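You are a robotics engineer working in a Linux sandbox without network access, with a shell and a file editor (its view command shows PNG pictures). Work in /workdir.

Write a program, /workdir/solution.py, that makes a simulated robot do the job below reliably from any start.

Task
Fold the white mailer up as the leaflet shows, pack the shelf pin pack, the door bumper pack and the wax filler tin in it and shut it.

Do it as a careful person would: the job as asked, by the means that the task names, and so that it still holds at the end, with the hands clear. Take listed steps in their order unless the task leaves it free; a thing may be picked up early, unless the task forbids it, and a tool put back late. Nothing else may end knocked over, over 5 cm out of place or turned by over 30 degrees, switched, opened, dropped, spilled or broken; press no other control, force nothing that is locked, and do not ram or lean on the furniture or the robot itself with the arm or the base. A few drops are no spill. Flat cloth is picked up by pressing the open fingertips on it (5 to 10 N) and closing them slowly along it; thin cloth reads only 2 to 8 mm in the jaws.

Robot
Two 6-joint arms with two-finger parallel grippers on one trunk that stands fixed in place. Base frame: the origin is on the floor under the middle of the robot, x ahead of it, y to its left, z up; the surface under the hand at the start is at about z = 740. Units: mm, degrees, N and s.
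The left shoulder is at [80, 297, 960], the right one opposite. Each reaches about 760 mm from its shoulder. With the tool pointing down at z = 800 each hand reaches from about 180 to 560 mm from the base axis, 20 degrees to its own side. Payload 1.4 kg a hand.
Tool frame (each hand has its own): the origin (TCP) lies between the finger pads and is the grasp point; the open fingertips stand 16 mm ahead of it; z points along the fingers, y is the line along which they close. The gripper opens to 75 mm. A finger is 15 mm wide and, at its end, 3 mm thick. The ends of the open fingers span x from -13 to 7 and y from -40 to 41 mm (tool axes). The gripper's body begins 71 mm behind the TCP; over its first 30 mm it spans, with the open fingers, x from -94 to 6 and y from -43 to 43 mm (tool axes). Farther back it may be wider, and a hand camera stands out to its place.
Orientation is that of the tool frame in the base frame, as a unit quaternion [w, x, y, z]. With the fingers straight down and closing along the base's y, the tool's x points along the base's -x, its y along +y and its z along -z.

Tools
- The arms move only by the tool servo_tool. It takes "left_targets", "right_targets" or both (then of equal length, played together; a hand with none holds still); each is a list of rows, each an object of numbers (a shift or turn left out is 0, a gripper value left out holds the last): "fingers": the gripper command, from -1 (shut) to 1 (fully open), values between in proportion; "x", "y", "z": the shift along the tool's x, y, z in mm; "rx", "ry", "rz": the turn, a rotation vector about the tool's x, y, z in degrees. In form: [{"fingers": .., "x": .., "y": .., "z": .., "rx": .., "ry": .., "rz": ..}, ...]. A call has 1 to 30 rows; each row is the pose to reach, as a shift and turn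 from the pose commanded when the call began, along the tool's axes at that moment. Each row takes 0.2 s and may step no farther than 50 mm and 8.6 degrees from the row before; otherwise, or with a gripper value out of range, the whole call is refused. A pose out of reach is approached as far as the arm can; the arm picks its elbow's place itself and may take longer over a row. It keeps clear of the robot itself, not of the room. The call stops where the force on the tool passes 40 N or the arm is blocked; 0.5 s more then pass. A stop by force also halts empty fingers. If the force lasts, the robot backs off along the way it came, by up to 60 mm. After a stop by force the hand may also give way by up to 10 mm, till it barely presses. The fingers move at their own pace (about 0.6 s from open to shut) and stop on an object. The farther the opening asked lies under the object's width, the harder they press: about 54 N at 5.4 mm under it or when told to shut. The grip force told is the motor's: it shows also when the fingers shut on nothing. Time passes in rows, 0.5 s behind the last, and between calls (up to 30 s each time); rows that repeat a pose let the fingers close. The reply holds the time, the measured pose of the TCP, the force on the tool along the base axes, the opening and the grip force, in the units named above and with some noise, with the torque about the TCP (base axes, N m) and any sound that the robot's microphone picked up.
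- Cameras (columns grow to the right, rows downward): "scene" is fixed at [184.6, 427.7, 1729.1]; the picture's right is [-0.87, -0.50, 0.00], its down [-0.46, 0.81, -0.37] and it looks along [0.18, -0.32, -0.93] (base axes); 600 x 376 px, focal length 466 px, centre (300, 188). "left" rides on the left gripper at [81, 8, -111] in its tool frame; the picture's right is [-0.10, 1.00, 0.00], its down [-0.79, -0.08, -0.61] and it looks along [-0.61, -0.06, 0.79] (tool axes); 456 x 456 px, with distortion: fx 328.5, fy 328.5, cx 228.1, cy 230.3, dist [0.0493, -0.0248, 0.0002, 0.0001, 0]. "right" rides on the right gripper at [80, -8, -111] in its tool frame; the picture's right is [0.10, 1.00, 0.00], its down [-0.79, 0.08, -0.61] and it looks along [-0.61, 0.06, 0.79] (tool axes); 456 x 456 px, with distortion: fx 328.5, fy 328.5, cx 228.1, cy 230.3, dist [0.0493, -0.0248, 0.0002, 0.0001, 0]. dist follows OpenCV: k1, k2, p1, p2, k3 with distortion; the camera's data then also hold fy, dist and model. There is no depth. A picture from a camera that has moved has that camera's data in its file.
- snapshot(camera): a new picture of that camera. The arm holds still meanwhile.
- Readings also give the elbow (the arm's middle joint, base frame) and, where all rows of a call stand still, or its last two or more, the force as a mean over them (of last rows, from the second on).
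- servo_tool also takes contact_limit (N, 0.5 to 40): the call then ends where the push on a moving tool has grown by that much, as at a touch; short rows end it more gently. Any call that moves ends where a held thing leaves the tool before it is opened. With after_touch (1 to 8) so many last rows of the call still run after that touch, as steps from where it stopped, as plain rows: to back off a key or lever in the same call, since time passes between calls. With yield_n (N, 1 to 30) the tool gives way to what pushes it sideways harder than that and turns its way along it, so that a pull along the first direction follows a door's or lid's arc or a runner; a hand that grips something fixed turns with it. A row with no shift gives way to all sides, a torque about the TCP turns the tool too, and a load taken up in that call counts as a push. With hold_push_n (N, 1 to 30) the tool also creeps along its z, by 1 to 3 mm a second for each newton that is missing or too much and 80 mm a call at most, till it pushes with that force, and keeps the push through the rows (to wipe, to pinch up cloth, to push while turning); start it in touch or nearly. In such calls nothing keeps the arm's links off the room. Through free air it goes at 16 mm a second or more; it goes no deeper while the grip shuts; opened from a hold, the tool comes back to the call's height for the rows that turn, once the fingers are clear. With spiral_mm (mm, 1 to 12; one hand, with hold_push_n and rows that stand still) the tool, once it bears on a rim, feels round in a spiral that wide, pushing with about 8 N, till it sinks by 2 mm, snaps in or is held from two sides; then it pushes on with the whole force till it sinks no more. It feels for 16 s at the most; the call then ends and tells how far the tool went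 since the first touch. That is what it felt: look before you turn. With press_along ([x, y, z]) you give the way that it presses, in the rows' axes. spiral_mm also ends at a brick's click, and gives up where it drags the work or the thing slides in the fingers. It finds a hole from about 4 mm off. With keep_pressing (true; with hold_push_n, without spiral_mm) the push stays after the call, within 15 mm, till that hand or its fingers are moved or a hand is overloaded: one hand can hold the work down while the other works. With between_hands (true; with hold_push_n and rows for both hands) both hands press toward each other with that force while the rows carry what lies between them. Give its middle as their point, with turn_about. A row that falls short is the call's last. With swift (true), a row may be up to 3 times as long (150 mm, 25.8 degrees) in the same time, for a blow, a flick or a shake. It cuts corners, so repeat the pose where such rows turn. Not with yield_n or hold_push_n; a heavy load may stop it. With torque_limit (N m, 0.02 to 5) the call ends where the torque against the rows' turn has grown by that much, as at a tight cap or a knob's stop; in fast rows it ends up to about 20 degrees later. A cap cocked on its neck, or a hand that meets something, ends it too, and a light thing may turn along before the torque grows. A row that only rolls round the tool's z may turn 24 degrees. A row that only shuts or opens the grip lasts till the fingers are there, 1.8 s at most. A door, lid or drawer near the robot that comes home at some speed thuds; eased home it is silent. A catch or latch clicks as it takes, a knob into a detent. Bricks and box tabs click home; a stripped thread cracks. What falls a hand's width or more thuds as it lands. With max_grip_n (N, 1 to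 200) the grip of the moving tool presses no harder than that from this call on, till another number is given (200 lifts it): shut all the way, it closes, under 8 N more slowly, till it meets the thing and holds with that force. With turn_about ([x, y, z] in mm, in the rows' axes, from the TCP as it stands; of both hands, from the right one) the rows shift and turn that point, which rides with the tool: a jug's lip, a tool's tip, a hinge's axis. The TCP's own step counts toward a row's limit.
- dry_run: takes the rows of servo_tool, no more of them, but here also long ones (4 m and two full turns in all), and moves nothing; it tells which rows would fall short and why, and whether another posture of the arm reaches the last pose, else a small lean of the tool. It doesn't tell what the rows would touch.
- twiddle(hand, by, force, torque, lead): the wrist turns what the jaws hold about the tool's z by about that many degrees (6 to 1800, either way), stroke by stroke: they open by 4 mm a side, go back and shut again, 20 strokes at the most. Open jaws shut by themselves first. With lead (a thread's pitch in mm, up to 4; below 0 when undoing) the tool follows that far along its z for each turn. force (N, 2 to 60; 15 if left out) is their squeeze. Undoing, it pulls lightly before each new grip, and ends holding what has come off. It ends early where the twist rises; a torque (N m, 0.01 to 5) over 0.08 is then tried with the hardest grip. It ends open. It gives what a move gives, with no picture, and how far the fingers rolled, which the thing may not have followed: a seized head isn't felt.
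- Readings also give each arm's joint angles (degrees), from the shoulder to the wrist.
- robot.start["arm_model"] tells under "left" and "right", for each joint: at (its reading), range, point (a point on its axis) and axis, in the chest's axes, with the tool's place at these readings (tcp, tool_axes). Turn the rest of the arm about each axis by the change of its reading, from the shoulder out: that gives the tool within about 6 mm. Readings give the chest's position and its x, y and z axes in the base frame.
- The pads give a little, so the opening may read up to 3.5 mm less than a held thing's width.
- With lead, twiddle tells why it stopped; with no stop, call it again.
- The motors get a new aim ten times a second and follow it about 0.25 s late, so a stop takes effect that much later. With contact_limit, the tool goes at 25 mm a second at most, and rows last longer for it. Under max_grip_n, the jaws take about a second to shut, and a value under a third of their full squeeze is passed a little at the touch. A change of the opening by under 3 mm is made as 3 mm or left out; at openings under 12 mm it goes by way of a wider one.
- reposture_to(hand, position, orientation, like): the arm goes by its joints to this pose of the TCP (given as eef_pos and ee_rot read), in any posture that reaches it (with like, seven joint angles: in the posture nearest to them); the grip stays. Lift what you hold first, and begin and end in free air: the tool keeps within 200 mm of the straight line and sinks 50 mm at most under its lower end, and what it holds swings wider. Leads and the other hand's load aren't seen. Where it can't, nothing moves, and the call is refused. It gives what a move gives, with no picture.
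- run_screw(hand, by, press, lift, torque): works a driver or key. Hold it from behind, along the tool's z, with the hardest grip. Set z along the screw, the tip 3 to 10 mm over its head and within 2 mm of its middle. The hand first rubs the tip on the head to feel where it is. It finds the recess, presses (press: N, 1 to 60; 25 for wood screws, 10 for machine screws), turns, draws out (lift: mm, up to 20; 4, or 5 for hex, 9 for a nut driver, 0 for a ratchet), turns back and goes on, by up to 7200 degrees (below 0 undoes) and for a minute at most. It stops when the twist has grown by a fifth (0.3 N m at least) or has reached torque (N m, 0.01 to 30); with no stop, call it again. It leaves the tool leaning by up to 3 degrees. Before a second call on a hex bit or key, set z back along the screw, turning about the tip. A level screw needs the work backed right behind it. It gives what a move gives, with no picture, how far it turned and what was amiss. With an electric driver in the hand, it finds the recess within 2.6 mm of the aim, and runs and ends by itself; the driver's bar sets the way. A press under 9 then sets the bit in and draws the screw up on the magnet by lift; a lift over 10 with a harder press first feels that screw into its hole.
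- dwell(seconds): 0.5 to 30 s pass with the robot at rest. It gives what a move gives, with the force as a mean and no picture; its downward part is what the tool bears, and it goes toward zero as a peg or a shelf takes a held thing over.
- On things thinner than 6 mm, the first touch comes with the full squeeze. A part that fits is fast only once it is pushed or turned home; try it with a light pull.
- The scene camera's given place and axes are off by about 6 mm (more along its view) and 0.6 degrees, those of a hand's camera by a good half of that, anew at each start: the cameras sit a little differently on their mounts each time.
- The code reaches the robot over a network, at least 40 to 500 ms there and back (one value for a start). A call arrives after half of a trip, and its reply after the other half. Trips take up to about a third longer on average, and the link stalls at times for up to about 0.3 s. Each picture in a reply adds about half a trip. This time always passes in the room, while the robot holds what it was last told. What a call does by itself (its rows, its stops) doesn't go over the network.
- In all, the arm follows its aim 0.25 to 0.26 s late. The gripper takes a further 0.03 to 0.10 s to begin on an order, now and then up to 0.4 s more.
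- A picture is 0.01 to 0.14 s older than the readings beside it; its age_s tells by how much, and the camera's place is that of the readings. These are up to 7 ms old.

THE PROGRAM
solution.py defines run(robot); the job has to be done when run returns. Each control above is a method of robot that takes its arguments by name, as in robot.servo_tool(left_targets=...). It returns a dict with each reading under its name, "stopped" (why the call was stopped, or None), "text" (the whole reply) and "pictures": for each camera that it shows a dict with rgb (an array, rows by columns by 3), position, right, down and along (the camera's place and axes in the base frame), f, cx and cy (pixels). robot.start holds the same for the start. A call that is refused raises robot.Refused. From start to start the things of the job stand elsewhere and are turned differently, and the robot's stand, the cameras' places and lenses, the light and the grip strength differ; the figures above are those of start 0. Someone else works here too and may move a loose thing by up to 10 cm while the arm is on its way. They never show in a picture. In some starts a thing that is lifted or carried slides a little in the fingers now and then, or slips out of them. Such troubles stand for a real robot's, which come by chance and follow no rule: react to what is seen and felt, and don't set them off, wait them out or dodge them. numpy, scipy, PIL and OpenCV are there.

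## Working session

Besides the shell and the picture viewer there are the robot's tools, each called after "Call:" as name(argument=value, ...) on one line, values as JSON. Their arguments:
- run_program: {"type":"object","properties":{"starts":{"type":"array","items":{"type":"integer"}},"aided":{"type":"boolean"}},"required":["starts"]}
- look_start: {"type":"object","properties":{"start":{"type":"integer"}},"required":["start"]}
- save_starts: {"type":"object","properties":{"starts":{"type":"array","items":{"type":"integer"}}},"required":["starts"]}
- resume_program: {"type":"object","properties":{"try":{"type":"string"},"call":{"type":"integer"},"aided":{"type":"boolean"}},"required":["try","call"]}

Start 0 reads:
time_s: 0.0
left_eef_pos: [301.5, 254.4, 996.2]
left_ee_rot: [0.001, 0.001, 1.0, -0.003]
left_force: [0.7, 0.6, 0.2]
left_torque: [-0.02, 0.0, 0.01]
left_finger_gap: 75.0
left_grip_force: 0.1
left_joint angles: [8.9, 3.7, 0.0, 97.1, 79.1, 89.7, 8.9]
left_elbow: [95.9, 294.0, 1222.9]
right_eef_pos: [272.7, -30.9, 994.2]
right_ee_rot: [0.004, -0.002, 1.0, 0.0]
right_force: [-0.1, -0.5, 0.2]
right_torque: [0.02, -0.01, 0.02]
right_finger_gap: 75.0
right_grip_force: 0.0
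right_joint angles: [46.5, 22.2, 0.0, 74.6, 82.8, 90.3, 46.3]
right_elbow: [142.0, -213.0, 1204.0]
chest position: [0.0, 0.0, 959.9]
chest axes: [[1.0, 0.0, 0.0], [0.0, 1.0, 0.0], [0.0, 0.0, 1.0]]
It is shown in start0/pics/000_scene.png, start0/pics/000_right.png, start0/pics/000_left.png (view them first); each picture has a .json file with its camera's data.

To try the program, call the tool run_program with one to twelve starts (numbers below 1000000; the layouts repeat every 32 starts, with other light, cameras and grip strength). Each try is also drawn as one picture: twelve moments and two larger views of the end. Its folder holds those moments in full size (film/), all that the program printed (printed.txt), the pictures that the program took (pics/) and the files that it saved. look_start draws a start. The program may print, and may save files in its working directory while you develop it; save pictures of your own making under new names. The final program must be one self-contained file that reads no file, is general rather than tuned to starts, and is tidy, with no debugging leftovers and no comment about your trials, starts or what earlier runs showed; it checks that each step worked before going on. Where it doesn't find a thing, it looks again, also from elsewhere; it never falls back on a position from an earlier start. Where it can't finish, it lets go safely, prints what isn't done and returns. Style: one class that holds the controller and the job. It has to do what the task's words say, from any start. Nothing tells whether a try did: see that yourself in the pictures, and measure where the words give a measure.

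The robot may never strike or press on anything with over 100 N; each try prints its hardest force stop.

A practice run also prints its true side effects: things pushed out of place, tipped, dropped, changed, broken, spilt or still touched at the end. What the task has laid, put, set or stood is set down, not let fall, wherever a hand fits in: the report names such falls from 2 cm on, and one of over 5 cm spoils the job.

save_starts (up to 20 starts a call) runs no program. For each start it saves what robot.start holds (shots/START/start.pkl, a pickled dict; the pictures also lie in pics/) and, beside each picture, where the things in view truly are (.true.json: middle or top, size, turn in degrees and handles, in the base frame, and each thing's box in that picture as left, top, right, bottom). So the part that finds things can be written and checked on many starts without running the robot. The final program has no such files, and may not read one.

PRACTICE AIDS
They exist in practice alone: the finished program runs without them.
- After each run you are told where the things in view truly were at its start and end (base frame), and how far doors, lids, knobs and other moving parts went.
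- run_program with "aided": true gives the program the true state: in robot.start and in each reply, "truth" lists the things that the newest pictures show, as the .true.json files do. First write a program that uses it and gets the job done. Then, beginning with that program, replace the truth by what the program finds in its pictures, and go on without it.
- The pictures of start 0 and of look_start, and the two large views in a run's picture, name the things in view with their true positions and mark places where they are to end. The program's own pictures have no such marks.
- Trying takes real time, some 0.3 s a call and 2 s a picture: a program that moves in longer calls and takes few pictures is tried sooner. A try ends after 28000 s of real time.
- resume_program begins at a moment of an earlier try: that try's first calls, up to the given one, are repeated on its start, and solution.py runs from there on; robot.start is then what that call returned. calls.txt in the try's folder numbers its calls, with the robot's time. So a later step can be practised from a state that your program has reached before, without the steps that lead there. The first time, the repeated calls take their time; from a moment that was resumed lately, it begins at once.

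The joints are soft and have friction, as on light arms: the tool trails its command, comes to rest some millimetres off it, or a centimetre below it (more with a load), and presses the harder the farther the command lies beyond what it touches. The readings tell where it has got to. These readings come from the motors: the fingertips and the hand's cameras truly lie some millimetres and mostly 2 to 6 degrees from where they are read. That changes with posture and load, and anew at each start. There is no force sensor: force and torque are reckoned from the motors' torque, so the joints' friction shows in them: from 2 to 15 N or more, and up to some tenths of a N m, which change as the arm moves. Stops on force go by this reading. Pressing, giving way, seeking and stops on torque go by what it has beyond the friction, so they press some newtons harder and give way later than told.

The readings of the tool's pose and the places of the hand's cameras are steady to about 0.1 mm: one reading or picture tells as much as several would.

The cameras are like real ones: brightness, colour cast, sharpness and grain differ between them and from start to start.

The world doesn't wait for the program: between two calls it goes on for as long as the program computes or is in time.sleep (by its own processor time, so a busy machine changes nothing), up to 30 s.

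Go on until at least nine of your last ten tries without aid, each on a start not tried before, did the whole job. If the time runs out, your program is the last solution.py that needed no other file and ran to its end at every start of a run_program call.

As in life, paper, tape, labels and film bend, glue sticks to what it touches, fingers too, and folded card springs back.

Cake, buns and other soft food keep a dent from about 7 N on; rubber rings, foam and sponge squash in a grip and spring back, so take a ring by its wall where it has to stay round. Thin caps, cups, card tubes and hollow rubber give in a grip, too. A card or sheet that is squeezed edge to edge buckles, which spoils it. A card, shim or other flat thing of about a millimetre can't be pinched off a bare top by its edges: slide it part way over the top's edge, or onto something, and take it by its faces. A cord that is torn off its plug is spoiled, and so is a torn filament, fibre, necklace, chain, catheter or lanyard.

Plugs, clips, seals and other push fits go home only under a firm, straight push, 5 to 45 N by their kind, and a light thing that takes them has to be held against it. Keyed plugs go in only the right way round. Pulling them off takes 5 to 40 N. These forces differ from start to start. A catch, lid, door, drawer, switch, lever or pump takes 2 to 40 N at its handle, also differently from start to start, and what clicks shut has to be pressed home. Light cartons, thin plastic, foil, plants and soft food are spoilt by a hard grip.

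```bash
cd /workdir; ls -laR . | head -50; cat start0/pics/*.json; nproc; free -g; python3 -c "import cv2, numpy, scipy; print(cv2.__version__, numpy.__version__, scipy.__version__)"
```

```text
.:
total 16
drwxr-xr-x  4 agent agent 4096 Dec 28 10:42 .
drwxr-xr-x 22 root  root  4096 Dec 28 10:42 ..
drwxr-xr-x  2 agent agent 4096 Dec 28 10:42 pics
drwxr-xr-x  3 agent agent 4096 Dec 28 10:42 start0

./pics:
total 8
drwxr-xr-x 2 agent agent 4096 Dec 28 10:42 .
drwxr-xr-x 4 agent agent 4096 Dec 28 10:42 ..

./start0:
total 12
drwxr-xr-x 3 agent agent 4096 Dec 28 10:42 .
drwxr-xr-x 4 agent agent 4096 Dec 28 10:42 ..
drwxr-xr-x 2 agent agent 4096 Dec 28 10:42 pics

./start0/pics:
total 916
drwxr-xr-x 2 agent agent   4096 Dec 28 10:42 .
drwxr-xr-x 3 agent agent   4096 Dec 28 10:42 ..
-rw-r--r-- 1 agent agent    275 Jan  1  1970 000_left.json
-rw-r--r-- 1 agent agent 261678 Jan  1  1970 000_left.png
-rw-r--r-- 1 agent agent    273 Jan  1  1970 000_right.json
-rw-r--r-- 1 agent agent 296960 Jan  1  1970 000_right.png
-rw-r--r-- 1 agent agent    197 Jan  1  1970 000_scene.json
-rw-r--r-- 1 agent agent 355601 Jan  1  1970 000_scene.png
{"position": [220.5, 263.0, 1107.4], "right": [0.0971, 0.9952, -0.0037], "down": [0.7857, -0.0744, 0.6141], "along": [0.611, -0.0625, -0.7892], "f": 328.5, "cx": 228.1, "cy": 230.3, "fy": 328.5, "dist": [0.0493, -0.0248, 0.0002, 0.0001, 0], "model": "radial", "age_s": 0.033}{"position": [191.1, -39.6, 1104.9], "right": [-0.1029, 0.9947, 0.0003], "down": [0.7805, 0.0806, 0.6199], "along": [0.6166, 0.064, -0.7846], "f": 328.5, "cx": 228.1, "cy": 230.3, "fy": 328.5, "dist": [0.0493, -0.0248, 0.0002, 0.0001, 0], "model": "radial", "age_s": 0.029}{"position": [184.6, 427.7, 1729.1], "right": [-0.8679, -0.4967, 0.0], "down": [-0.4621, 0.8074, -0.3668], "along":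 [0.1822, -0.3184, -0.9303], "f": 465.5, "cx": 300.0, "cy": 188.0, "age_s": 0.038}2
               total        used        free      shared  buff/cache   available
Mem:               3           0           3           0           0           3
Swap:              0           0           0
4.12.0 2.3.5 1.16.1
```

View /workdir/start0/pics/000_scene.png

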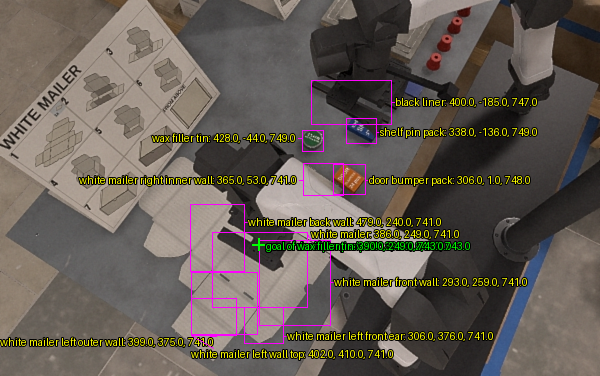

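View /workdir/start0/pics/000_right.png

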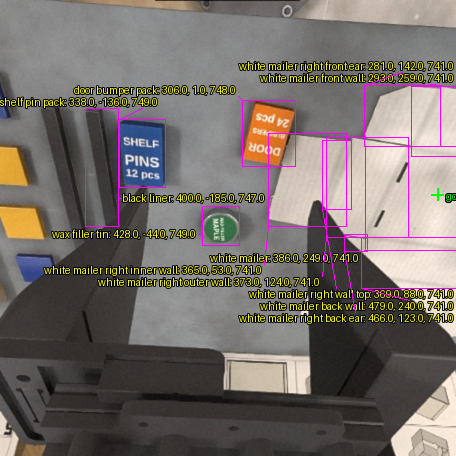

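View /workdir/start0/pics/000_left.png

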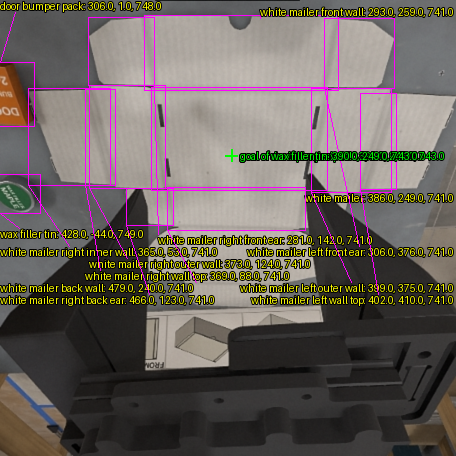

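Call:
save_starts(starts=[0,1,2,3,4,5,6,7,8,9,10,11,12,13,14,15])

```text
shots/0: start.pkl, pics/000_scene.true.json, pics/000_right.true.json, pics/000_left.true.json
shots/1: start.pkl, pics/000_scene.true.json, pics/000_right.true.json, pics/000_left.true.json
shots/2: start.pkl, pics/000_scene.true.json, pics/000_right.true.json, pics/000_left.true.json
shots/3: start.pkl, pics/000_scene.true.json, pics/000_right.true.json, pics/000_left.true.json
shots/4: start.pkl, pics/000_scene.true.json, pics/000_right.true.json, pics/000_left.true.json
shots/5: start.pkl, pics/000_scene.true.json, pics/000_right.true.json, pics/000_left.true.json
shots/6: start.pkl, pics/000_scene.true.json, pics/000_right.true.json, pics/000_left.true.json
shots/7: start.pkl, pics/000_scene.true.json, pics/000_right.true.json, pics/000_left.true.json
shots/8: start.pkl, pics/000_scene.true.json, pics/000_right.true.json, pics/000_left.true.json
shots/9: start.pkl, pics/000_scene.true.json, pics/000_right.true.json, pics/000_left.true.json
shots/10: start.pkl, pics/000_scene.true.json, pics/000_right.true.json, pics/000_left.true.json
shots/11: start.pkl, pics/000_scene.true.json, pics/000_right.true.json, pics/000_left.true.json
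shots/12: start.pkl, pics/000_scene.true.json, pics/000_right.true.json, pics/000_left.true.json
shots/13: start.pkl, pics/000_scene.true.json, pics/000_right.true.json, pics/000_left.true.json
shots/14: start.pkl, pics/000_scene.true.json, pics/000_right.true.json, pics/000_left.true.json
shots/15: start.pkl, pics/000_scene.true.json, pics/000_right.true.json, pics/000_left.true.json
```

```bash
cd /workdir; ls -R shots/0; cat shots/0/pics/000_scene.true.json; echo; cat shots/0/pics/000_left.true.json; python3 -c "
import pickle
d=pickle.load(open('shots/0/start.pkl','rb'))
for k,v in d.items():
    if k!='pictures': print(k,':',v)
print({k:{kk:(vv if kk!='rgb' else vv.shape) for kk,vv in v.items()} for k,v in d['pictures'].items()})
"
```

```text
shots/0:
pics
start.pkl

shots/0/pics:
000_left.json
000_left.png
000_left.true.json
000_right.json
000_right.png
000_right.true.json
000_scene.json
000_scene.png
000_scene.true.json
{"time_s": 0.0, "things": [{"name": "white mailer", "centre": [386.0, 249.0, 741.0], "size": [186.0, 123.0, 3.0], "yaw": -96.0, "tilt": 0, "foot_top_z": [740.0, 743.0], "box": [212, 232, 307, 307]}, {"name": "shelf pin pack", "centre": [338.0, -136.0, 749.0], "size": [45.0, 70.0, 18.0], "yaw": 88.0, "tilt": 0, "foot_top_z": [740.0, 758.0], "box": [346, 118, 376, 143]}, {"name": "white mailer inside", "top": [390.0, 249.0, 743.0], "size": [142.0, 96.0], "yaw": -96.0}, {"name": "door bumper pack", "centre": [306.0, 1.0, 748.0], "size": [42.0, 60.0, 17.0], "yaw": -98.0, "tilt": 0, "foot_top_z": [740.0, 757.0], "box": [333, 164, 365, 194]}, {"name": "wax filler tin", "centre": [428.0, -44.0, 749.0], "size": [48.0, 48.0, 18.0], "yaw": 5.0, "tilt": 0, "foot_top_z": [740.0, 758.0], "box": [302, 130, 323, 151]}, {"name": "white mailer front wall", "centre":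 [293.0, 259.0, 741.0], "moves": "turns", "axis": [0.1, 0.99, 0.0], "pivot": [325.0, 256.0, 741.0], "now": 0.0, "shut_open": [90.0, 0.0], "box": [259, 240, 330, 325]}, {"name": "white mailer right front ear", "centre": [281.0, 142.0, 741.0], "handles": [[283.0, 120.0, 741.0]], "moves": "turns", "axis": [-0.99, 0.1, 0.0], "pivot": [282.0, 170.0, 741.0], "now": -0.0, "shut_open": [90.0, 0.0]}, {"name": "white mailer left front ear", "centre": [306.0, 376.0, 741.0], "handles": [[312.0, 397.0, 741.0]], "moves": "turns", "axis": [0.99, -0.1, 0.0], "pivot": [301.0, 349.0, 741.0], "now": -0.0, "shut_open": [90.0, 0.0], "box": [244, 307, 283, 343]}, {"name": "white mailer right inner wall", "centre": [365.0, 53.0, 741.0], "handles": [[363.0, 29.0, 741.0]], "moves": "turns", "axis": [-0.99, 0.1, 0.0], "pivot": [369.0, 85.0, 741.0], "now": 0.0, "shut_open": [90.0, 0.0], "box": [303, 163, 343, 195]}, {"name": "white mailer right outer wall", "centre": [373.0, 124.0, 741.0], "moves": "turns", "axis": [-0.99, 0.1, 0.0], "pivot": [376.0, 157.0, 741.0], "now": 0.0, "shut_open": [90.0, 0.0]}, {"name": "white mailer right wall top", "centre": [369.0, 88.0, 741.0], "moves": "turns", "axis": [-0.99, 0.1, 0.0], "pivot": [369.0, 92.0, 741.0], "now": 0.0, "shut_open": [90.0, 0.0]}, {"name": "white mailer left outer wall", "centre": [399.0, 375.0, 741.0], "moves": "turns", "axis": [0.99, -0.1, 0.0], "pivot": [395.0, 342.0, 741.0], "now": 0.0, "shut_open": [90.0, 0.0], "box": [191, 272, 257, 334]}, {"name": "black liner", "centre": [400.0, -185.0, 747.0], "size": [215.0, 15.0, 14.0], "yaw": 0.0, "tilt": 0, "foot_top_z": [740.0, 754.0], "box": [311, 80, 391, 124]}, {"name": "white mailer back wall", "centre": [479.0, 240.0, 741.0], "moves": "turns", "axis": [-0.1, -0.99, 0.0], "pivot": [447.0, 243.0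, 741.0], "now": -0.0, "shut_open": [90.0, 0.0], "box": [190, 204, 244, 271]}, {"name": "white mailer left wall top", "centre": [402.0, 410.0, 741.0], "moves": "turns", "axis": [0.99, -0.1, 0.0], "pivot": [402.0, 407.0, 741.0], "now": 0.0, "shut_open": [90.0, 0.0], "box": [191, 298, 236, 335]}, {"name": "white mailer right back ear", "centre": [466.0, 123.0, 741.0], "handles": [[460.0, 102.0, 741.0]], "moves": "turns", "axis": [-0.99, 0.1, 0.0], "pivot": [471.0, 150.0, 741.0], "now": 0.0, "shut_open": [90.0, 0.0]}]}
{"time_s": 0.0, "things": [{"name": "white mailer", "centre": [386.0, 249.0, 741.0], "size": [186.0, 123.0, 3.0], "yaw": -96.0, "tilt": 0, "foot_top_z": [740.0, 743.0], "box": [151, 87, 327, 190]}, {"name": "shelf pin pack", "centre": [338.0, -136.0, 749.0], "size": [45.0, 70.0, 18.0], "yaw": 88.0, "tilt": 0, "foot_top_z": [740.0, 758.0]}, {"name": "white mailer inside", "top": [390.0, 249.0, 743.0], "size": [142.0, 96.0], "yaw": -96.0}, {"name": "door bumper pack", "centre": [306.0, 1.0, 748.0], "size": [42.0, 60.0, 17.0], "yaw": -98.0, "tilt": 0, "foot_top_z": [740.0, 757.0], "box": [-3, 62, 34, 126]}, {"name": "wax filler tin", "centre": [428.0, -44.0, 749.0], "size": [48.0, 48.0, 18.0], "yaw": 5.0, "tilt": 0, "foot_top_z": [740.0, 758.0], "box": [-2, 174, 40, 213]}, {"name": "white mailer front wall", "centre": [293.0, 259.0, 741.0], "moves": "turns", "axis": [0.1, 0.99, 0.0], "pivot": [325.0, 256.0, 741.0], "now": 0.0, "shut_open": [90.0, 0.0], "box": [144, 15, 338, 90]}, {"name": "white mailer right front ear", "centre": [281.0, 142.0, 741.0], "handles": [[283.0, 120.0, 741.0]], "moves": "turns", "axis": [-0.99, 0.1, 0.0], "pivot": [282.0, 170.0, 741.0], "now": -0.0, "shut_open": [90.0, 0.0], "box": [88, 17, 154, 85]}, {"name": "white mailer left front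 ear", "centre": [306.0, 376.0, 741.0], "handles": [[312.0, 397.0, 741.0]], "moves": "turns", "axis": [0.99, -0.1, 0.0], "pivot": [301.0, 349.0, 741.0], "now": -0.0, "shut_open": [90.0, 0.0], "box": [324, 18, 394, 88]}, {"name": "white mailer right inner wall", "centre": [365.0, 53.0, 741.0], "handles": [[363.0, 29.0, 741.0]], "moves": "turns", "axis": [-0.99, 0.1, 0.0], "pivot": [369.0, 85.0, 741.0], "now": 0.0, "shut_open": [90.0, 0.0], "box": [28, 88, 110, 185]}, {"name": "white mailer right outer wall", "centre": [373.0, 124.0, 741.0], "moves": "turns", "axis": [-0.99, 0.1, 0.0], "pivot": [376.0, 157.0, 741.0], "now": 0.0, "shut_open": [90.0, 0.0], "box": [89, 85, 165, 188]}, {"name": "white mailer right wall top", "centre": [369.0, 88.0, 741.0], "moves": "turns", "axis": [-0.99, 0.1, 0.0], "pivot": [369.0, 92.0, 741.0], "now": 0.0, "shut_open": [90.0, 0.0], "box": [85, 89, 115, 185]}, {"name": "white mailer left outer wall", "centre": [399.0, 375.0, 741.0], "moves": "turns", "axis": [0.99, -0.1, 0.0], "pivot": [395.0, 342.0, 741.0], "now": 0.0, "shut_open": [90.0, 0.0], "box": [311, 88, 391, 192]}, {"name": "black liner", "centre": [400.0, -185.0, 747.0], "size": [215.0, 15.0, 14.0], "yaw": 0.0, "tilt": 0, "foot_top_z": [740.0, 754.0]}, {"name": "white mailer back wall", "centre": [479.0, 240.0, 741.0], "moves": "turns", "axis": [-0.1, -0.99, 0.0], "pivot": [447.0, 243.0, 741.0], "now": -0.0, "shut_open": [90.0, 0.0], "box": [167, 187, 305, 230]}, {"name": "white mailer left wall top", "centre": [402.0, 410.0, 741.0], "moves": "turns", "axis": [0.99, -0.1, 0.0], "pivot": [402.0, 407.0, 741.0], "now": 0.0, "shut_open": [90.0, 0.0], "box": [360, 93, 396, 189]}, {"name": "white mailer right back ear", "centre": [466.0, 123.0, 741.0], "handles": [[460.0, 102.0, 741.0]],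 "moves": "turns", "axis": [-0.99, 0.1, 0.0], "pivot": [471.0, 150.0, 741.0], "now": 0.0, "shut_open": [90.0, 0.0], "box": [126, 188, 173, 225]}]}stopped : None
text : time_s: 0.0
left_eef_pos: [301.5, 254.4, 996.2]
left_ee_rot: [0.001, 0.001, 1.0, -0.003]
left_force: [0.7, 0.6, 0.2]
left_torque: [-0.02, 0.0, 0.01]
left_finger_gap: 75.0
left_grip_force: 0.1
left_joint angles: [8.9, 3.7, 0.0, 97.1, 79.1, 89.7, 8.9]
left_elbow: [95.9, 294.0, 1222.9]
right_eef_pos: [272.7, -30.9, 994.2]
right_ee_rot: [0.004, -0.002, 1.0, 0.0]
right_force: [-0.1, -0.5, 0.2]
right_torque: [0.02, -0.01, 0.02]
right_finger_gap: 75.0
right_grip_force: 0.0
right_joint angles: [46.5, 22.2, 0.0, 74.6, 82.8, 90.3, 46.3]
right_elbow: [142.0, -213.0, 1204.0]
chest position: [0.0, 0.0, 959.9]
chest axes: [[1.0, 0.0, 0.0], [0.0, 1.0, 0.0], [0.0, 0.0, 1.0]]
time_s : 0.0
left_eef_pos : [301.5, 254.4, 996.2]
left_ee_rot : [0.001, 0.001, 1.0, -0.003]
left_force : [0.7, 0.6, 0.2]
left_torque : [-0.02, 0.0, 0.01]
left_finger_gap : 75.0
left_grip_force : 0.1
left_joint angles : [8.9, 3.7, 0.0, 97.1, 79.1, 89.7, 8.9]
left_elbow : [95.9, 294.0, 1222.9]
right_eef_pos : [272.7, -30.9, 994.2]
right_ee_rot : [0.004, -0.002, 1.0, 0.0]
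right_force : [-0.1, -0.5, 0.2]
right_torque : [0.02, -0.01, 0.02]
right_finger_gap : 75.0
right_grip_force : 0.0
right_joint angles : [46.5, 22.2, 0.0, 74.6, 82.8, 90.3, 46.3]
right_elbow : [142.0, -213.0, 1204.0]
chest position : [0.0, 0.0, 959.9]
chest axes : [[1.0, 0.0, 0.0], [0.0, 1.0, 0.0], [0.0, 0.0, 1.0]]
arm_model : {'left': {'at': [8.95, 3.66, 0.0, 97.1, 79.13, 89.75, 8.89], 'range': [[-148.0, 173.0], [-88.0, 118.0], [0.0, 0.0], [2.0, 175.0], [-88.0, 88.0], [2.0, 178.0], [-118.0, 118.0]], 'point': [[60.0, 300.0, -40.9], [79.8, 296.9, 0.0], [79.8, 296.9, 0.0], [96.4, 294.2, 263.5], [345.2, 255.1, 276.7], [384.4, 248.9, 202.7], [345.4, 254.9, 167.4]], 'axis': [[0.0, 0.0, -1.0], [0.1555, 0.9878, 0.0], [0.0, 0.0, 0.0], [0.1555, 0.9878, 0.0], [0.1555, 0.9878, 0.0], [0.9878, -0.1555, 0.0018], [-0.0011, 0.0046, 1.0]], 'slides': [False, False, False, False, False, False, False], 'tcp': [301.6, 254.3, 36.3], 'tool_axes': [[-1.0, 0.0009, -0.0011], [0.0009, 1.0, -0.0046], [0.0011, -0.0046, -1.0]]}, 'right': {'at': [46.54, 22.22, 0.0, 74.6, 82.81, 90.35, 46.29], 'range': [[-148.0, 173.0], [-88.0, 118.0], [0.0, 0.0], [2.0, 175.0], [-88.0, 88.0], [2.0, 178.0], [-118.0, 118.0]], 'point': [[60.0, -300.0, -40.9], [73.7, -285.5, 0.0], [73.7, -285.5, 0.0], [142.4, -213.0, 244.4], [314.7, -31.3, 274.9], [342.2, -2.3, 201.1], [315.3, -30.9, 165.6]], 'axis': [[0.0, 0.0, 1.0], [-0.7258, 0.6879, 0.0], [0.0, 0.0, 0.0], [-0.7258, 0.6879, 0.0], [-0.7258, 0.6879, 0.0], [-0.6879, -0.7258, -0.0064], [0.0088, 0.0005, -1.0]], 'slides': [False, False, False, False, False, False, False], 'tcp': [272.5, -31.0, 34.2], 'tool_axes': [[-1.0, -0.0043, -0.0088], [-0.0043, 1.0, 0.0004], [0.0088, 0.0005, -1.0]]}}
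{'scene': {'position': array([ 184.6,  427.7, 1729.1]), 'right': array([-0.8679, -0.4967,  0.    ]), 'down': array([-0.4621,  0.8074, -0.3668]), 'along': array([ 0.1822, -0.3184, -0.9303]), 'f': 465.5, 'cx': 300.0, 'cy': 188.0, 'age_s': 0.038, 'rgb': (376, 600, 3)}, 'right': {'position': array([ 191.1,  -39.6, 1104.9]), 'right': array([-1.029e-01,  9.947e-01,  3.000e-04]), 'down': array([0.7805, 0.0806, 0.6199]), 'along': array([ 0.6166,  0.064 , -0.7846]), 'f': 328.5, 'cx': 228.1, 'cy': 230.3, 'fy': 328.5, 'dist': array([ 0.0493, -0.0248,  0.0002,  0.0001,  0.    ]), 'model': 'radial', 'age_s': 0.029, 'rgb': (456, 456, 3)}, 'left': {'position': array([ 220.5,  263. , 1107.4]), 'right': array([ 0.0971,  0.9952, -0.0037]), 'down': array([ 0.7857, -0.0744,  0.6141]), 'along': array([ 0.611 , -0.0625, -0.7892]), 'f': 328.5, 'cx': 228.1, 'cy': 230.3, 'fy': 328.5, 'dist': array([ 0.0493, -0.0248,  0.0002,  0.0001,  0.    ]), 'model': 'radial', 'age_s': 0.033, 'rgb': (456, 456, 3)}}
```

Call:
save_starts(starts=[16,17,18,19,20,21,22,23,24,25,26,27,28,29,30,31])

```text
shots/16: start.pkl, pics/000_scene.true.json, pics/000_right.true.json, pics/000_left.true.json
shots/17: start.pkl, pics/000_scene.true.json, pics/000_right.true.json, pics/000_left.true.json
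shots/18: start.pkl, pics/000_scene.true.json, pics/000_right.true.json, pics/000_left.true.json
shots/19: start.pkl, pics/000_scene.true.json, pics/000_right.true.json, pics/000_left.true.json
shots/20: start.pkl, pics/000_scene.true.json, pics/000_right.true.json, pics/000_left.true.json
shots/21: start.pkl, pics/000_scene.true.json, pics/000_right.true.json, pics/000_left.true.json
shots/22: start.pkl, pics/000_scene.true.json, pics/000_right.true.json, pics/000_left.true.json
shots/23: start.pkl, pics/000_scene.true.json, pics/000_right.true.json, pics/000_left.true.json
shots/24: start.pkl, pics/000_scene.true.json, pics/000_right.true.json, pics/000_left.true.json
shots/25: start.pkl, pics/000_scene.true.json, pics/000_right.true.json, pics/000_left.true.json
shots/26: start.pkl, pics/000_scene.true.json, pics/000_right.true.json, pics/000_left.true.json
shots/27: start.pkl, pics/000_scene.true.json, pics/000_right.true.json, pics/000_left.true.json
shots/28: start.pkl, pics/000_scene.true.json, pics/000_right.true.json, pics/000_left.true.json
shots/29: start.pkl, pics/000_scene.true.json, pics/000_right.true.json, pics/000_left.true.json
shots/30: start.pkl, pics/000_scene.true.json, pics/000_right.true.json, pics/000_left.true.json
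shots/31: start.pkl, pics/000_scene.true.json, pics/000_right.true.json, pics/000_left.true.json
```

```bash
cd /workdir; mkdir -p v; cat > montage.py <<'E'
import sys, cv2, numpy as np
def montage(files, out, cols, scale=1.0, labels=None):
    ims=[cv2.imread(f) if isinstance(f,str) else f for f in files]
    h=max(i.shape[0] for i in ims); w=max(i.shape[1] for i in ims)
    rows=(len(ims)+cols-1)//cols
    M=np.zeros((rows*h,cols*w,3),np.uint8)
    for k,i in enumerate(ims):
        i=i.copy()
        lab=labels[k] if labels else (files[k].split('/')[-1] if isinstance(files[k],str) else str(k))
        cv2.putText(i,lab,(4,14),0,0.5,(0,255,255),1)
        M[k//cols*h:k//cols*h+i.shape[0],k%cols*w:k%cols*w+i.shape[1]]=i
    if scale!=1: M=cv2.resize(M,None,fx=scale,fy=scale,interpolation=cv2.INTER_AREA if scale<1 else cv2.INTER_CUBIC)
    cv2.imwrite(out,M)
if __name__=='__main__':
    montage(sys.argv[4:],sys.argv[1],int(sys.argv[2]),float(sys.argv[3]))
E
python3 -c "
from montage import *
montage([f'shots/{i}/pics/000_scene.png' for i in range(12)],'v/a.png',3,1,[str(i) for i in range(12)])
im=cv2.imread('shots/0/pics/000_scene.png')
cv2.imwrite('v/b.png',cv2.resize(im[0:230,0:240],None,fx=5,fy=5,interpolation=cv2.INTER_CUBIC))
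"
```

```text
(no output)
```

View /workdir/v/a.png

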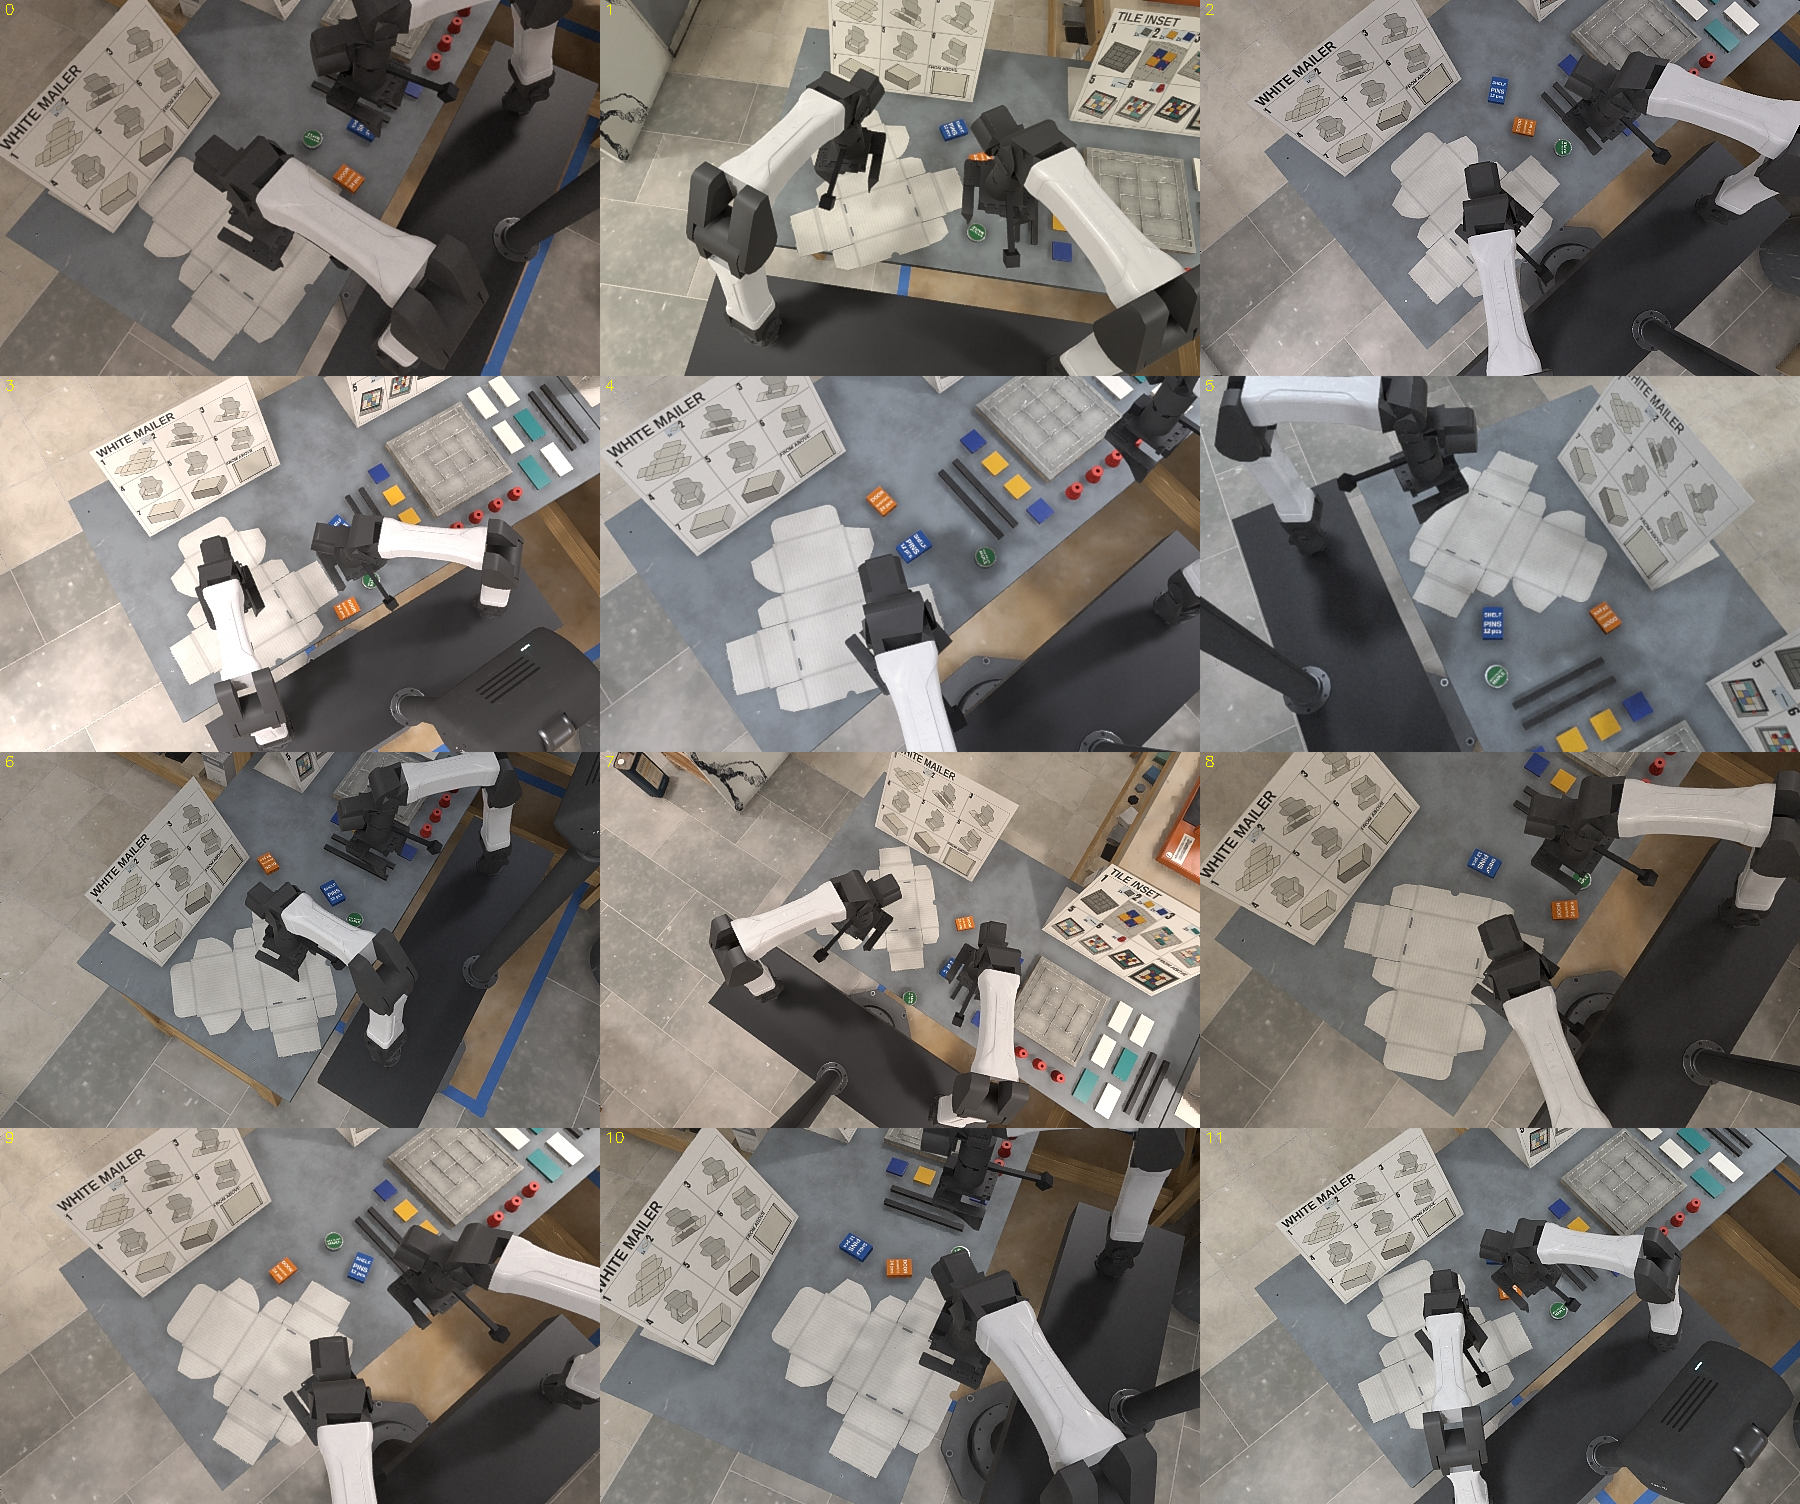

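View /workdir/v/b.png

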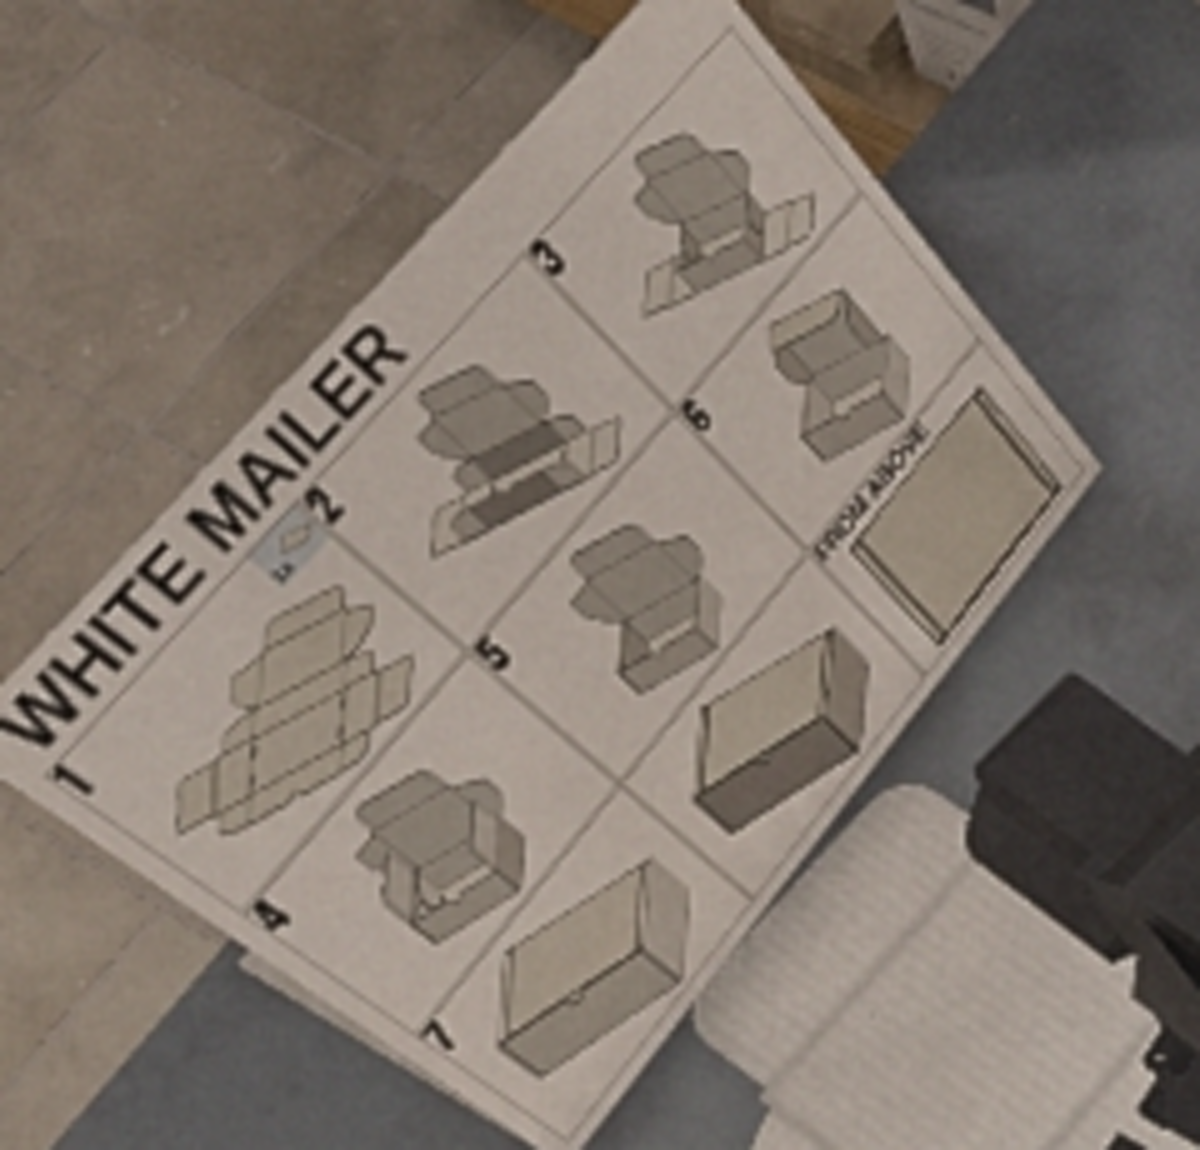

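```bash
cd /workdir; python3 -c "
import json,pickle
for i in range(32):
    T={}
    for c in ['scene','left','right']:
        for t in json.load(open(f'shots/{i}/pics/000_{c}.true.json'))['things']: T[t['name']]=t
    d=pickle.load(open(f'shots/{i}/start.pkl','rb'))
    m=T['white mailer']
    print(i,m['centre'],m['size'],m['yaw'],'|',[ (T[k]['centre'][:2],T[k]['size'],T[k]['yaw']) if k in T else None for k in ['shelf pin pack','door bumper pack','wax filler tin']], d['left_eef_pos'],d['right_eef_pos'],d['chest position'])
names=set()
for i in range(32):
    for c in ['scene','left','right']:
        for t in json.load(open(f'shots/{i}/pics/000_{c}.true.json'))['things']: names.add(t['name'])
print(sorted(names))
from montage import *
montage([f'shots/{i}/pics/000_scene.png' for i in range(12,32)],'v/a.png',4,0.8,[str(i) for i in range(12,32)])
"
```

```text
0 [386.0, 249.0, 741.0] [186.0, 123.0, 3.0] -96.0 | [([338.0, -136.0], [45.0, 70.0, 18.0], 88.0), ([306.0, 1.0], [42.0, 60.0, 17.0], -98.0), ([428.0, -44.0], [48.0, 48.0, 18.0], 5.0)] [301.5, 254.4, 996.2] [272.7, -30.9, 994.2] [0.0, 0.0, 959.9]
1 [377.0, 117.0, 741.0] [186.0, 123.0, 3.0] -64.0 | [([639.0, -49.0], [45.0, 70.0, 18.0], -152.0), ([555.0, -133.0], [42.0, 60.0, 17.0], 21.0), ([351.0, -133.0], [48.0, 48.0, 18.0], 63.0)] [358.2, 164.9, 952.1] [310.4, -119.5, 987.4] [-0.0, -0.0, 959.9]
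2 [385.0, 131.0, 741.0] [186.0, 123.0, 3.0] -88.0 | [([647.0, -148.0], [45.0, 70.0, 18.0], -142.0), ([521.0, -132.0], [42.0, 60.0, 17.0], -54.0), ([406.0, -170.0], [48.0, 48.0, 18.0], -44.0)] [319.3, 96.7, 952.3] [342.1, -196.1, 951.0] [-0.1, 0.1, 960.2]
3 [333.0, 212.0, 741.0] [186.0, 123.0, 3.0] -89.0 | [([434.0, -118.0], [45.0, 70.0, 18.0], -75.0), ([235.0, -15.0], [42.0, 60.0, 17.0], 176.0), ([268.0, -110.0], [48.0, 48.0, 18.0], -49.0)] [319.4, 236.2, 950.6] [267.7, -48.3, 951.0] [0.1, 0.2, 960.2]
4 [451.0, 244.0, 741.0] [186.0, 123.0, 3.0] -112.0 | [([502.0, -16.0], [45.0, 70.0, 18.0], 177.0), ([634.0, -28.0], [42.0, 60.0, 17.0], -87.0), ([381.0, -123.0], [48.0, 48.0, 18.0], 161.0)] [282.3, 175.6, 1021.9] [287.4, -418.5, 977.6] [-0.1, 0.1, 960.1]
5 [416.0, 228.0, 741.0] [186.0, 123.0, 3.0] -142.0 | [([336.0, -6.0], [45.0, 70.0, 18.0], -27.0), ([561.0, -108.0], [42.0, 60.0, 17.0], -174.0), ([290.0, -115.0], [48.0, 48.0, 18.0], 19.0)] [271.3, 191.7, 1018.2] [362.0, -470.8, 951.9] [0.0, 0.0, 959.9]
6 [397.0, 219.0, 741.0] [186.0, 123.0, 3.0] -47.0 | [([405.0, -57.0], [45.0, 70.0, 18.0], -119.0), ([619.0, -42.0], [42.0, 60.0, 17.0], 63.0), ([307.0, -12.0], [48.0, 48.0, 18.0], -162.0)] [314.3, 238.3, 951.9] [265.7, -65.8, 1008.9] [-0.1, -0.0, 959.9]
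7 [521.0, 139.0, 741.0] [186.0, 123.0, 3.0] 40.0 | [([424.0, -130.0], [45.0, 70.0, 18.0], 85.0), ([589.0, -86.0], [42.0, 60.0, 17.0], -136.0), ([267.0, -66.0], [48.0, 48.0, 18.0], 30.0)] [304.3, 140.4, 990.4] [359.8, -162.3, 953.0] [-0.0, 0.0, 960.1]
8 [546.0, 96.0, 741.0] [186.0, 123.0, 3.0] 24.0 | [([578.0, -115.0], [45.0, 70.0, 18.0], 97.0), ([357.0, -129.0], [42.0, 60.0, 17.0], -51.0), ([366.0, -211.0], [48.0, 48.0, 18.0], -95.0)] [314.8, 97.6, 952.9] [360.0, -159.5, 952.6] [-0.0, -0.1, 959.9]
9 [476.0, 113.0, 741.0] [186.0, 123.0, 3.0] -71.0 | [([548.0, -201.0], [45.0, 70.0, 18.0], -153.0), ([669.0, -42.0], [42.0, 60.0, 17.0], -179.0), ([645.0, -194.0], [48.0, 48.0, 18.0], -119.0)] [316.4, 104.0, 951.2] [350.2, -181.6, 951.5] [-0.0, -0.0, 960.1]
10 [398.0, 58.0, 741.0] [186.0, 123.0, 3.0] -95.0 | [([619.0, -182.0], [45.0, 70.0, 18.0], 78.0), ([500.0, -169.0], [42.0, 60.0, 17.0], 114.0), ([375.0, -257.0], [48.0, 48.0, 18.0], -29.0)] [265.9, 62.7, 973.2] [355.8, -256.5, 952.0] [0.1, 0.2, 959.9]
11 [381.0, 138.0, 741.0] [186.0, 123.0, 3.0] -106.0 | [([522.0, -171.0], [45.0, 70.0, 18.0], 137.0), ([425.0, -126.0], [42.0, 60.0, 17.0], 149.0), ([296.0, -186.0], [48.0, 48.0, 18.0], -93.0)] [320.8, 97.3, 952.7] [316.0, -108.0, 952.3] [-0.0, -0.0, 959.9]
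12 [421.0, 178.0, 741.0] [186.0, 123.0, 3.0] -62.0 | [([484.0, -104.0], [45.0, 70.0, 18.0], -35.0), ([611.0, -32.0], [42.0, 60.0, 17.0], 179.0), ([359.0, -113.0], [48.0, 48.0, 18.0], 134.0)] [353.6, 177.0, 951.4] [326.0, -76.5, 951.4] [0.0, -0.2, 960.1]
13 [445.0, 102.0, 741.0] [186.0, 123.0, 3.0] -90.0 | [([454.0, -191.0], [45.0, 70.0, 18.0], 59.0), ([672.0, -137.0], [42.0, 60.0, 17.0], 171.0), ([756.0, -98.0], [48.0, 48.0, 18.0], 145.0)] [353.5, 179.8, 952.1] [347.7, -185.5, 951.3] [-0.0, -0.1, 959.9]
14 [416.0, 202.0, 741.0] [186.0, 123.0, 3.0] -109.0 | [([367.0, -90.0], [45.0, 70.0, 18.0], -3.0), ([626.0, -73.0], [42.0, 60.0, 17.0], 71.0), ([469.0, -40.0], [48.0, 48.0, 18.0], 20.0)] [276.7, 189.9, 1021.3] [282.1, -429.7, 971.5] [0.0, 0.0, 959.9]
15 [466.0, 229.0, 741.0] [186.0, 123.0, 3.0] -132.0 | [([570.0, -86.0], [45.0, 70.0, 18.0], -107.0), ([680.0, -159.0], [42.0, 60.0, 17.0], -131.0), ([383.0, -91.0], [48.0, 48.0, 18.0], 31.0)] [342.6, 194.5, 952.6] [282.1, -439.7, 1018.8] [-0.0, -0.2, 959.9]
16 [425.0, 143.0, 741.0] [186.0, 123.0, 3.0] -45.0 | [([467.0, -141.0], [45.0, 70.0, 18.0], -37.0), ([654.0, -86.0], [42.0, 60.0, 17.0], 124.0), ([633.0, -196.0], [48.0, 48.0, 18.0], -106.0)] [359.9, 165.2, 952.6] [327.1, -523.2, 952.1] [-0.1, 0.0, 960.0]
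17 [451.0, 139.0, 741.0] [186.0, 123.0, 3.0] -70.0 | [([515.0, -158.0], [45.0, 70.0, 18.0], 72.0), ([647.0, -22.0], [42.0, 60.0, 17.0], 115.0), ([412.0, -134.0], [48.0, 48.0, 18.0], 14.0)] [294.2, 156.9, 981.4] [269.0, -455.8, 1007.8] [0.1, -0.0, 960.2]
18 [444.0, 116.0, 741.0] [186.0, 123.0, 3.0] -90.0 | [([561.0, -162.0], [45.0, 70.0, 18.0], 156.0), ([611.0, -77.0], [42.0, 60.0, 17.0], -87.0), ([370.0, -177.0], [48.0, 48.0, 18.0], -148.0)] [306.4, 129.9, 951.5] [309.3, -123.4, 951.5] [0.1, -0.1, 960.1]
19 [418.0, 91.0, 741.0] [186.0, 123.0, 3.0] -116.0 | [([673.0, -225.0], [45.0, 70.0, 18.0], -7.0), ([581.0, -214.0], [42.0, 60.0, 17.0], -43.0), ([438.0, -181.0], [48.0, 48.0, 18.0], -116.0)] [321.5, 97.1, 951.8] [345.1, -190.9, 951.4] [-0.0, 0.0, 959.9]
20 [349.0, 124.0, 741.0] [186.0, 123.0, 3.0] -113.0 | [([578.0, -256.0], [45.0, 70.0, 18.0], -59.0), ([556.0, -160.0], [42.0, 60.0, 17.0], -69.0), ([365.0, -166.0], [48.0, 48.0, 18.0], 169.0)] [257.3, 88.1, 1012.6] [348.2, -185.0, 951.3] [0.0, -0.1, 960.1]
21 [446.0, 241.0, 741.0] [186.0, 123.0, 3.0] -79.0 | [([372.0, -35.0], [45.0, 70.0, 18.0], -64.0), ([633.0, 1.0], [42.0, 60.0, 17.0], 4.0), ([584.0, -85.0], [48.0, 48.0, 18.0], -7.0)] [312.0, 241.1, 972.4] [291.4, -417.2, 949.9] [0.2, -0.0, 959.9]
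22 [391.0, 195.0, 741.0] [186.0, 123.0, 3.0] -118.0 | [([437.0, -78.0], [45.0, 70.0, 18.0], 46.0), ([349.0, -131.0], [42.0, 60.0, 17.0], 93.0), ([672.0, -63.0], [48.0, 48.0, 18.0], 55.0)] [375.7, 192.1, 951.4] [309.7, -122.6, 951.3] [0.0, -0.1, 959.9]
23 [324.0, 100.0, 741.0] [186.0, 123.0, 3.0] -94.0 | [([340.0, -174.0], [45.0, 70.0, 18.0], -87.0), ([541.0, -128.0], [42.0, 60.0, 17.0], 0.0), ([458.0, -142.0], [48.0, 48.0, 18.0], -10.0)] [309.9, 120.7, 951.7] [301.5, -143.5, 976.0] [0.0, -0.0, 960.1]
24 [401.0, 188.0, 741.0] [186.0, 123.0, 3.0] -149.0 | [([498.0, -143.0], [45.0, 70.0, 18.0], -86.0), ([499.0, -223.0], [42.0, 60.0, 17.0], 107.0), ([347.0, -154.0], [48.0, 48.0, 18.0], -146.0)] [356.7, 173.1, 953.1] [297.0, -152.0, 1003.3] [-0.0, -0.1, 959.9]
25 [471.0, 123.0, 741.0] [186.0, 123.0, 3.0] -71.0 | [([579.0, -210.0], [45.0, 70.0, 18.0], -154.0), ([691.0, -38.0], [42.0, 60.0, 17.0], 128.0), ([398.0, -149.0], [48.0, 48.0, 18.0], -76.0)] [319.8, 101.5, 951.3] [300.5, -145.6, 996.2] [0.0, -0.1, 960.1]
26 [433.0, 180.0, 741.0] [186.0, 123.0, 3.0] -92.0 | [([597.0, -18.0], [45.0, 70.0, 18.0], -126.0), ([563.0, -112.0], [42.0, 60.0, 17.0], 72.0), ([439.0, -119.0], [48.0, 48.0, 18.0], -65.0)] [344.6, 193.5, 952.1] [277.1, -440.8, 1001.6] [-0.0, 0.1, 960.1]
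27 [443.0, 181.0, 741.0] [186.0, 123.0, 3.0] 18.0 | [([458.0, -64.0], [45.0, 70.0, 18.0], 51.0), ([559.0, -52.0], [42.0, 60.0, 17.0], 41.0), ([337.0, -95.0], [48.0, 48.0, 18.0], -14.0)] [353.5, 178.7, 952.5] [350.9, -486.7, 952.1] [0.1, 0.1, 959.9]
28 [383.0, 93.0, 741.0] [186.0, 123.0, 3.0] -84.0 | [([497.0, -212.0], [45.0, 70.0, 18.0], 143.0), ([647.0, -149.0], [42.0, 60.0, 17.0], -135.0), ([355.0, -234.0], [48.0, 48.0, 18.0], -4.0)] [259.5, 87.5, 991.2] [341.5, -197.4, 972.7] [0.1, -0.1, 959.9]
29 [462.0, 302.0, 741.0] [186.0, 123.0, 3.0] -123.0 | [([681.0, -37.0], [45.0, 70.0, 18.0], -171.0), ([489.0, 47.0], [42.0, 60.0, 17.0], 53.0), None] [333.3, 256.8, 952.0] [298.3, -401.3, 985.1] [0.1, -0.1, 960.2]
30 [321.0, 85.0, 741.0] [186.0, 123.0, 3.0] -103.0 | [([410.0, -210.0], [45.0, 70.0, 18.0], 120.0), ([581.0, -145.0], [42.0, 60.0, 17.0], 97.0), ([260.0, -222.0], [48.0, 48.0, 18.0], 83.0)] [262.5, 79.6, 1018.0] [335.4, -207.7, 951.2] [-0.0, -0.1, 960.0]
31 [365.0, 203.0, 741.0] [186.0, 123.0, 3.0] -77.0 | [([431.0, -122.0], [45.0, 70.0, 18.0], 3.0), ([585.0, -14.0], [42.0, 60.0, 17.0], -33.0), ([311.0, -108.0], [48.0, 48.0, 18.0], -83.0)] [330.9, 214.9, 981.2] [355.6, -479.5, 951.8] [-0.1, 0.1, 959.9]
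['black liner', 'blue square tile', 'door bumper pack', 'setting board', 'shelf pin pack', 'spin cap', 'teal oblong tile', 'wax filler tin', 'white mailer', 'white mailer back wall', 'white mailer front wall', 'white mailer inside', 'white mailer left back ear', 'white mailer left front ear', 'white mailer left inner wall', 'white mailer left lid wing', 'white mailer left outer wall', 'white mailer left wall top', 'white mailer lid', 'white mailer right back ear', 'white mailer right front ear', 'white mailer right inner wall', 'white mailer right lid wing', 'white mailer right outer wall', 'white mailer right wall top', 'yellow square tile']
```

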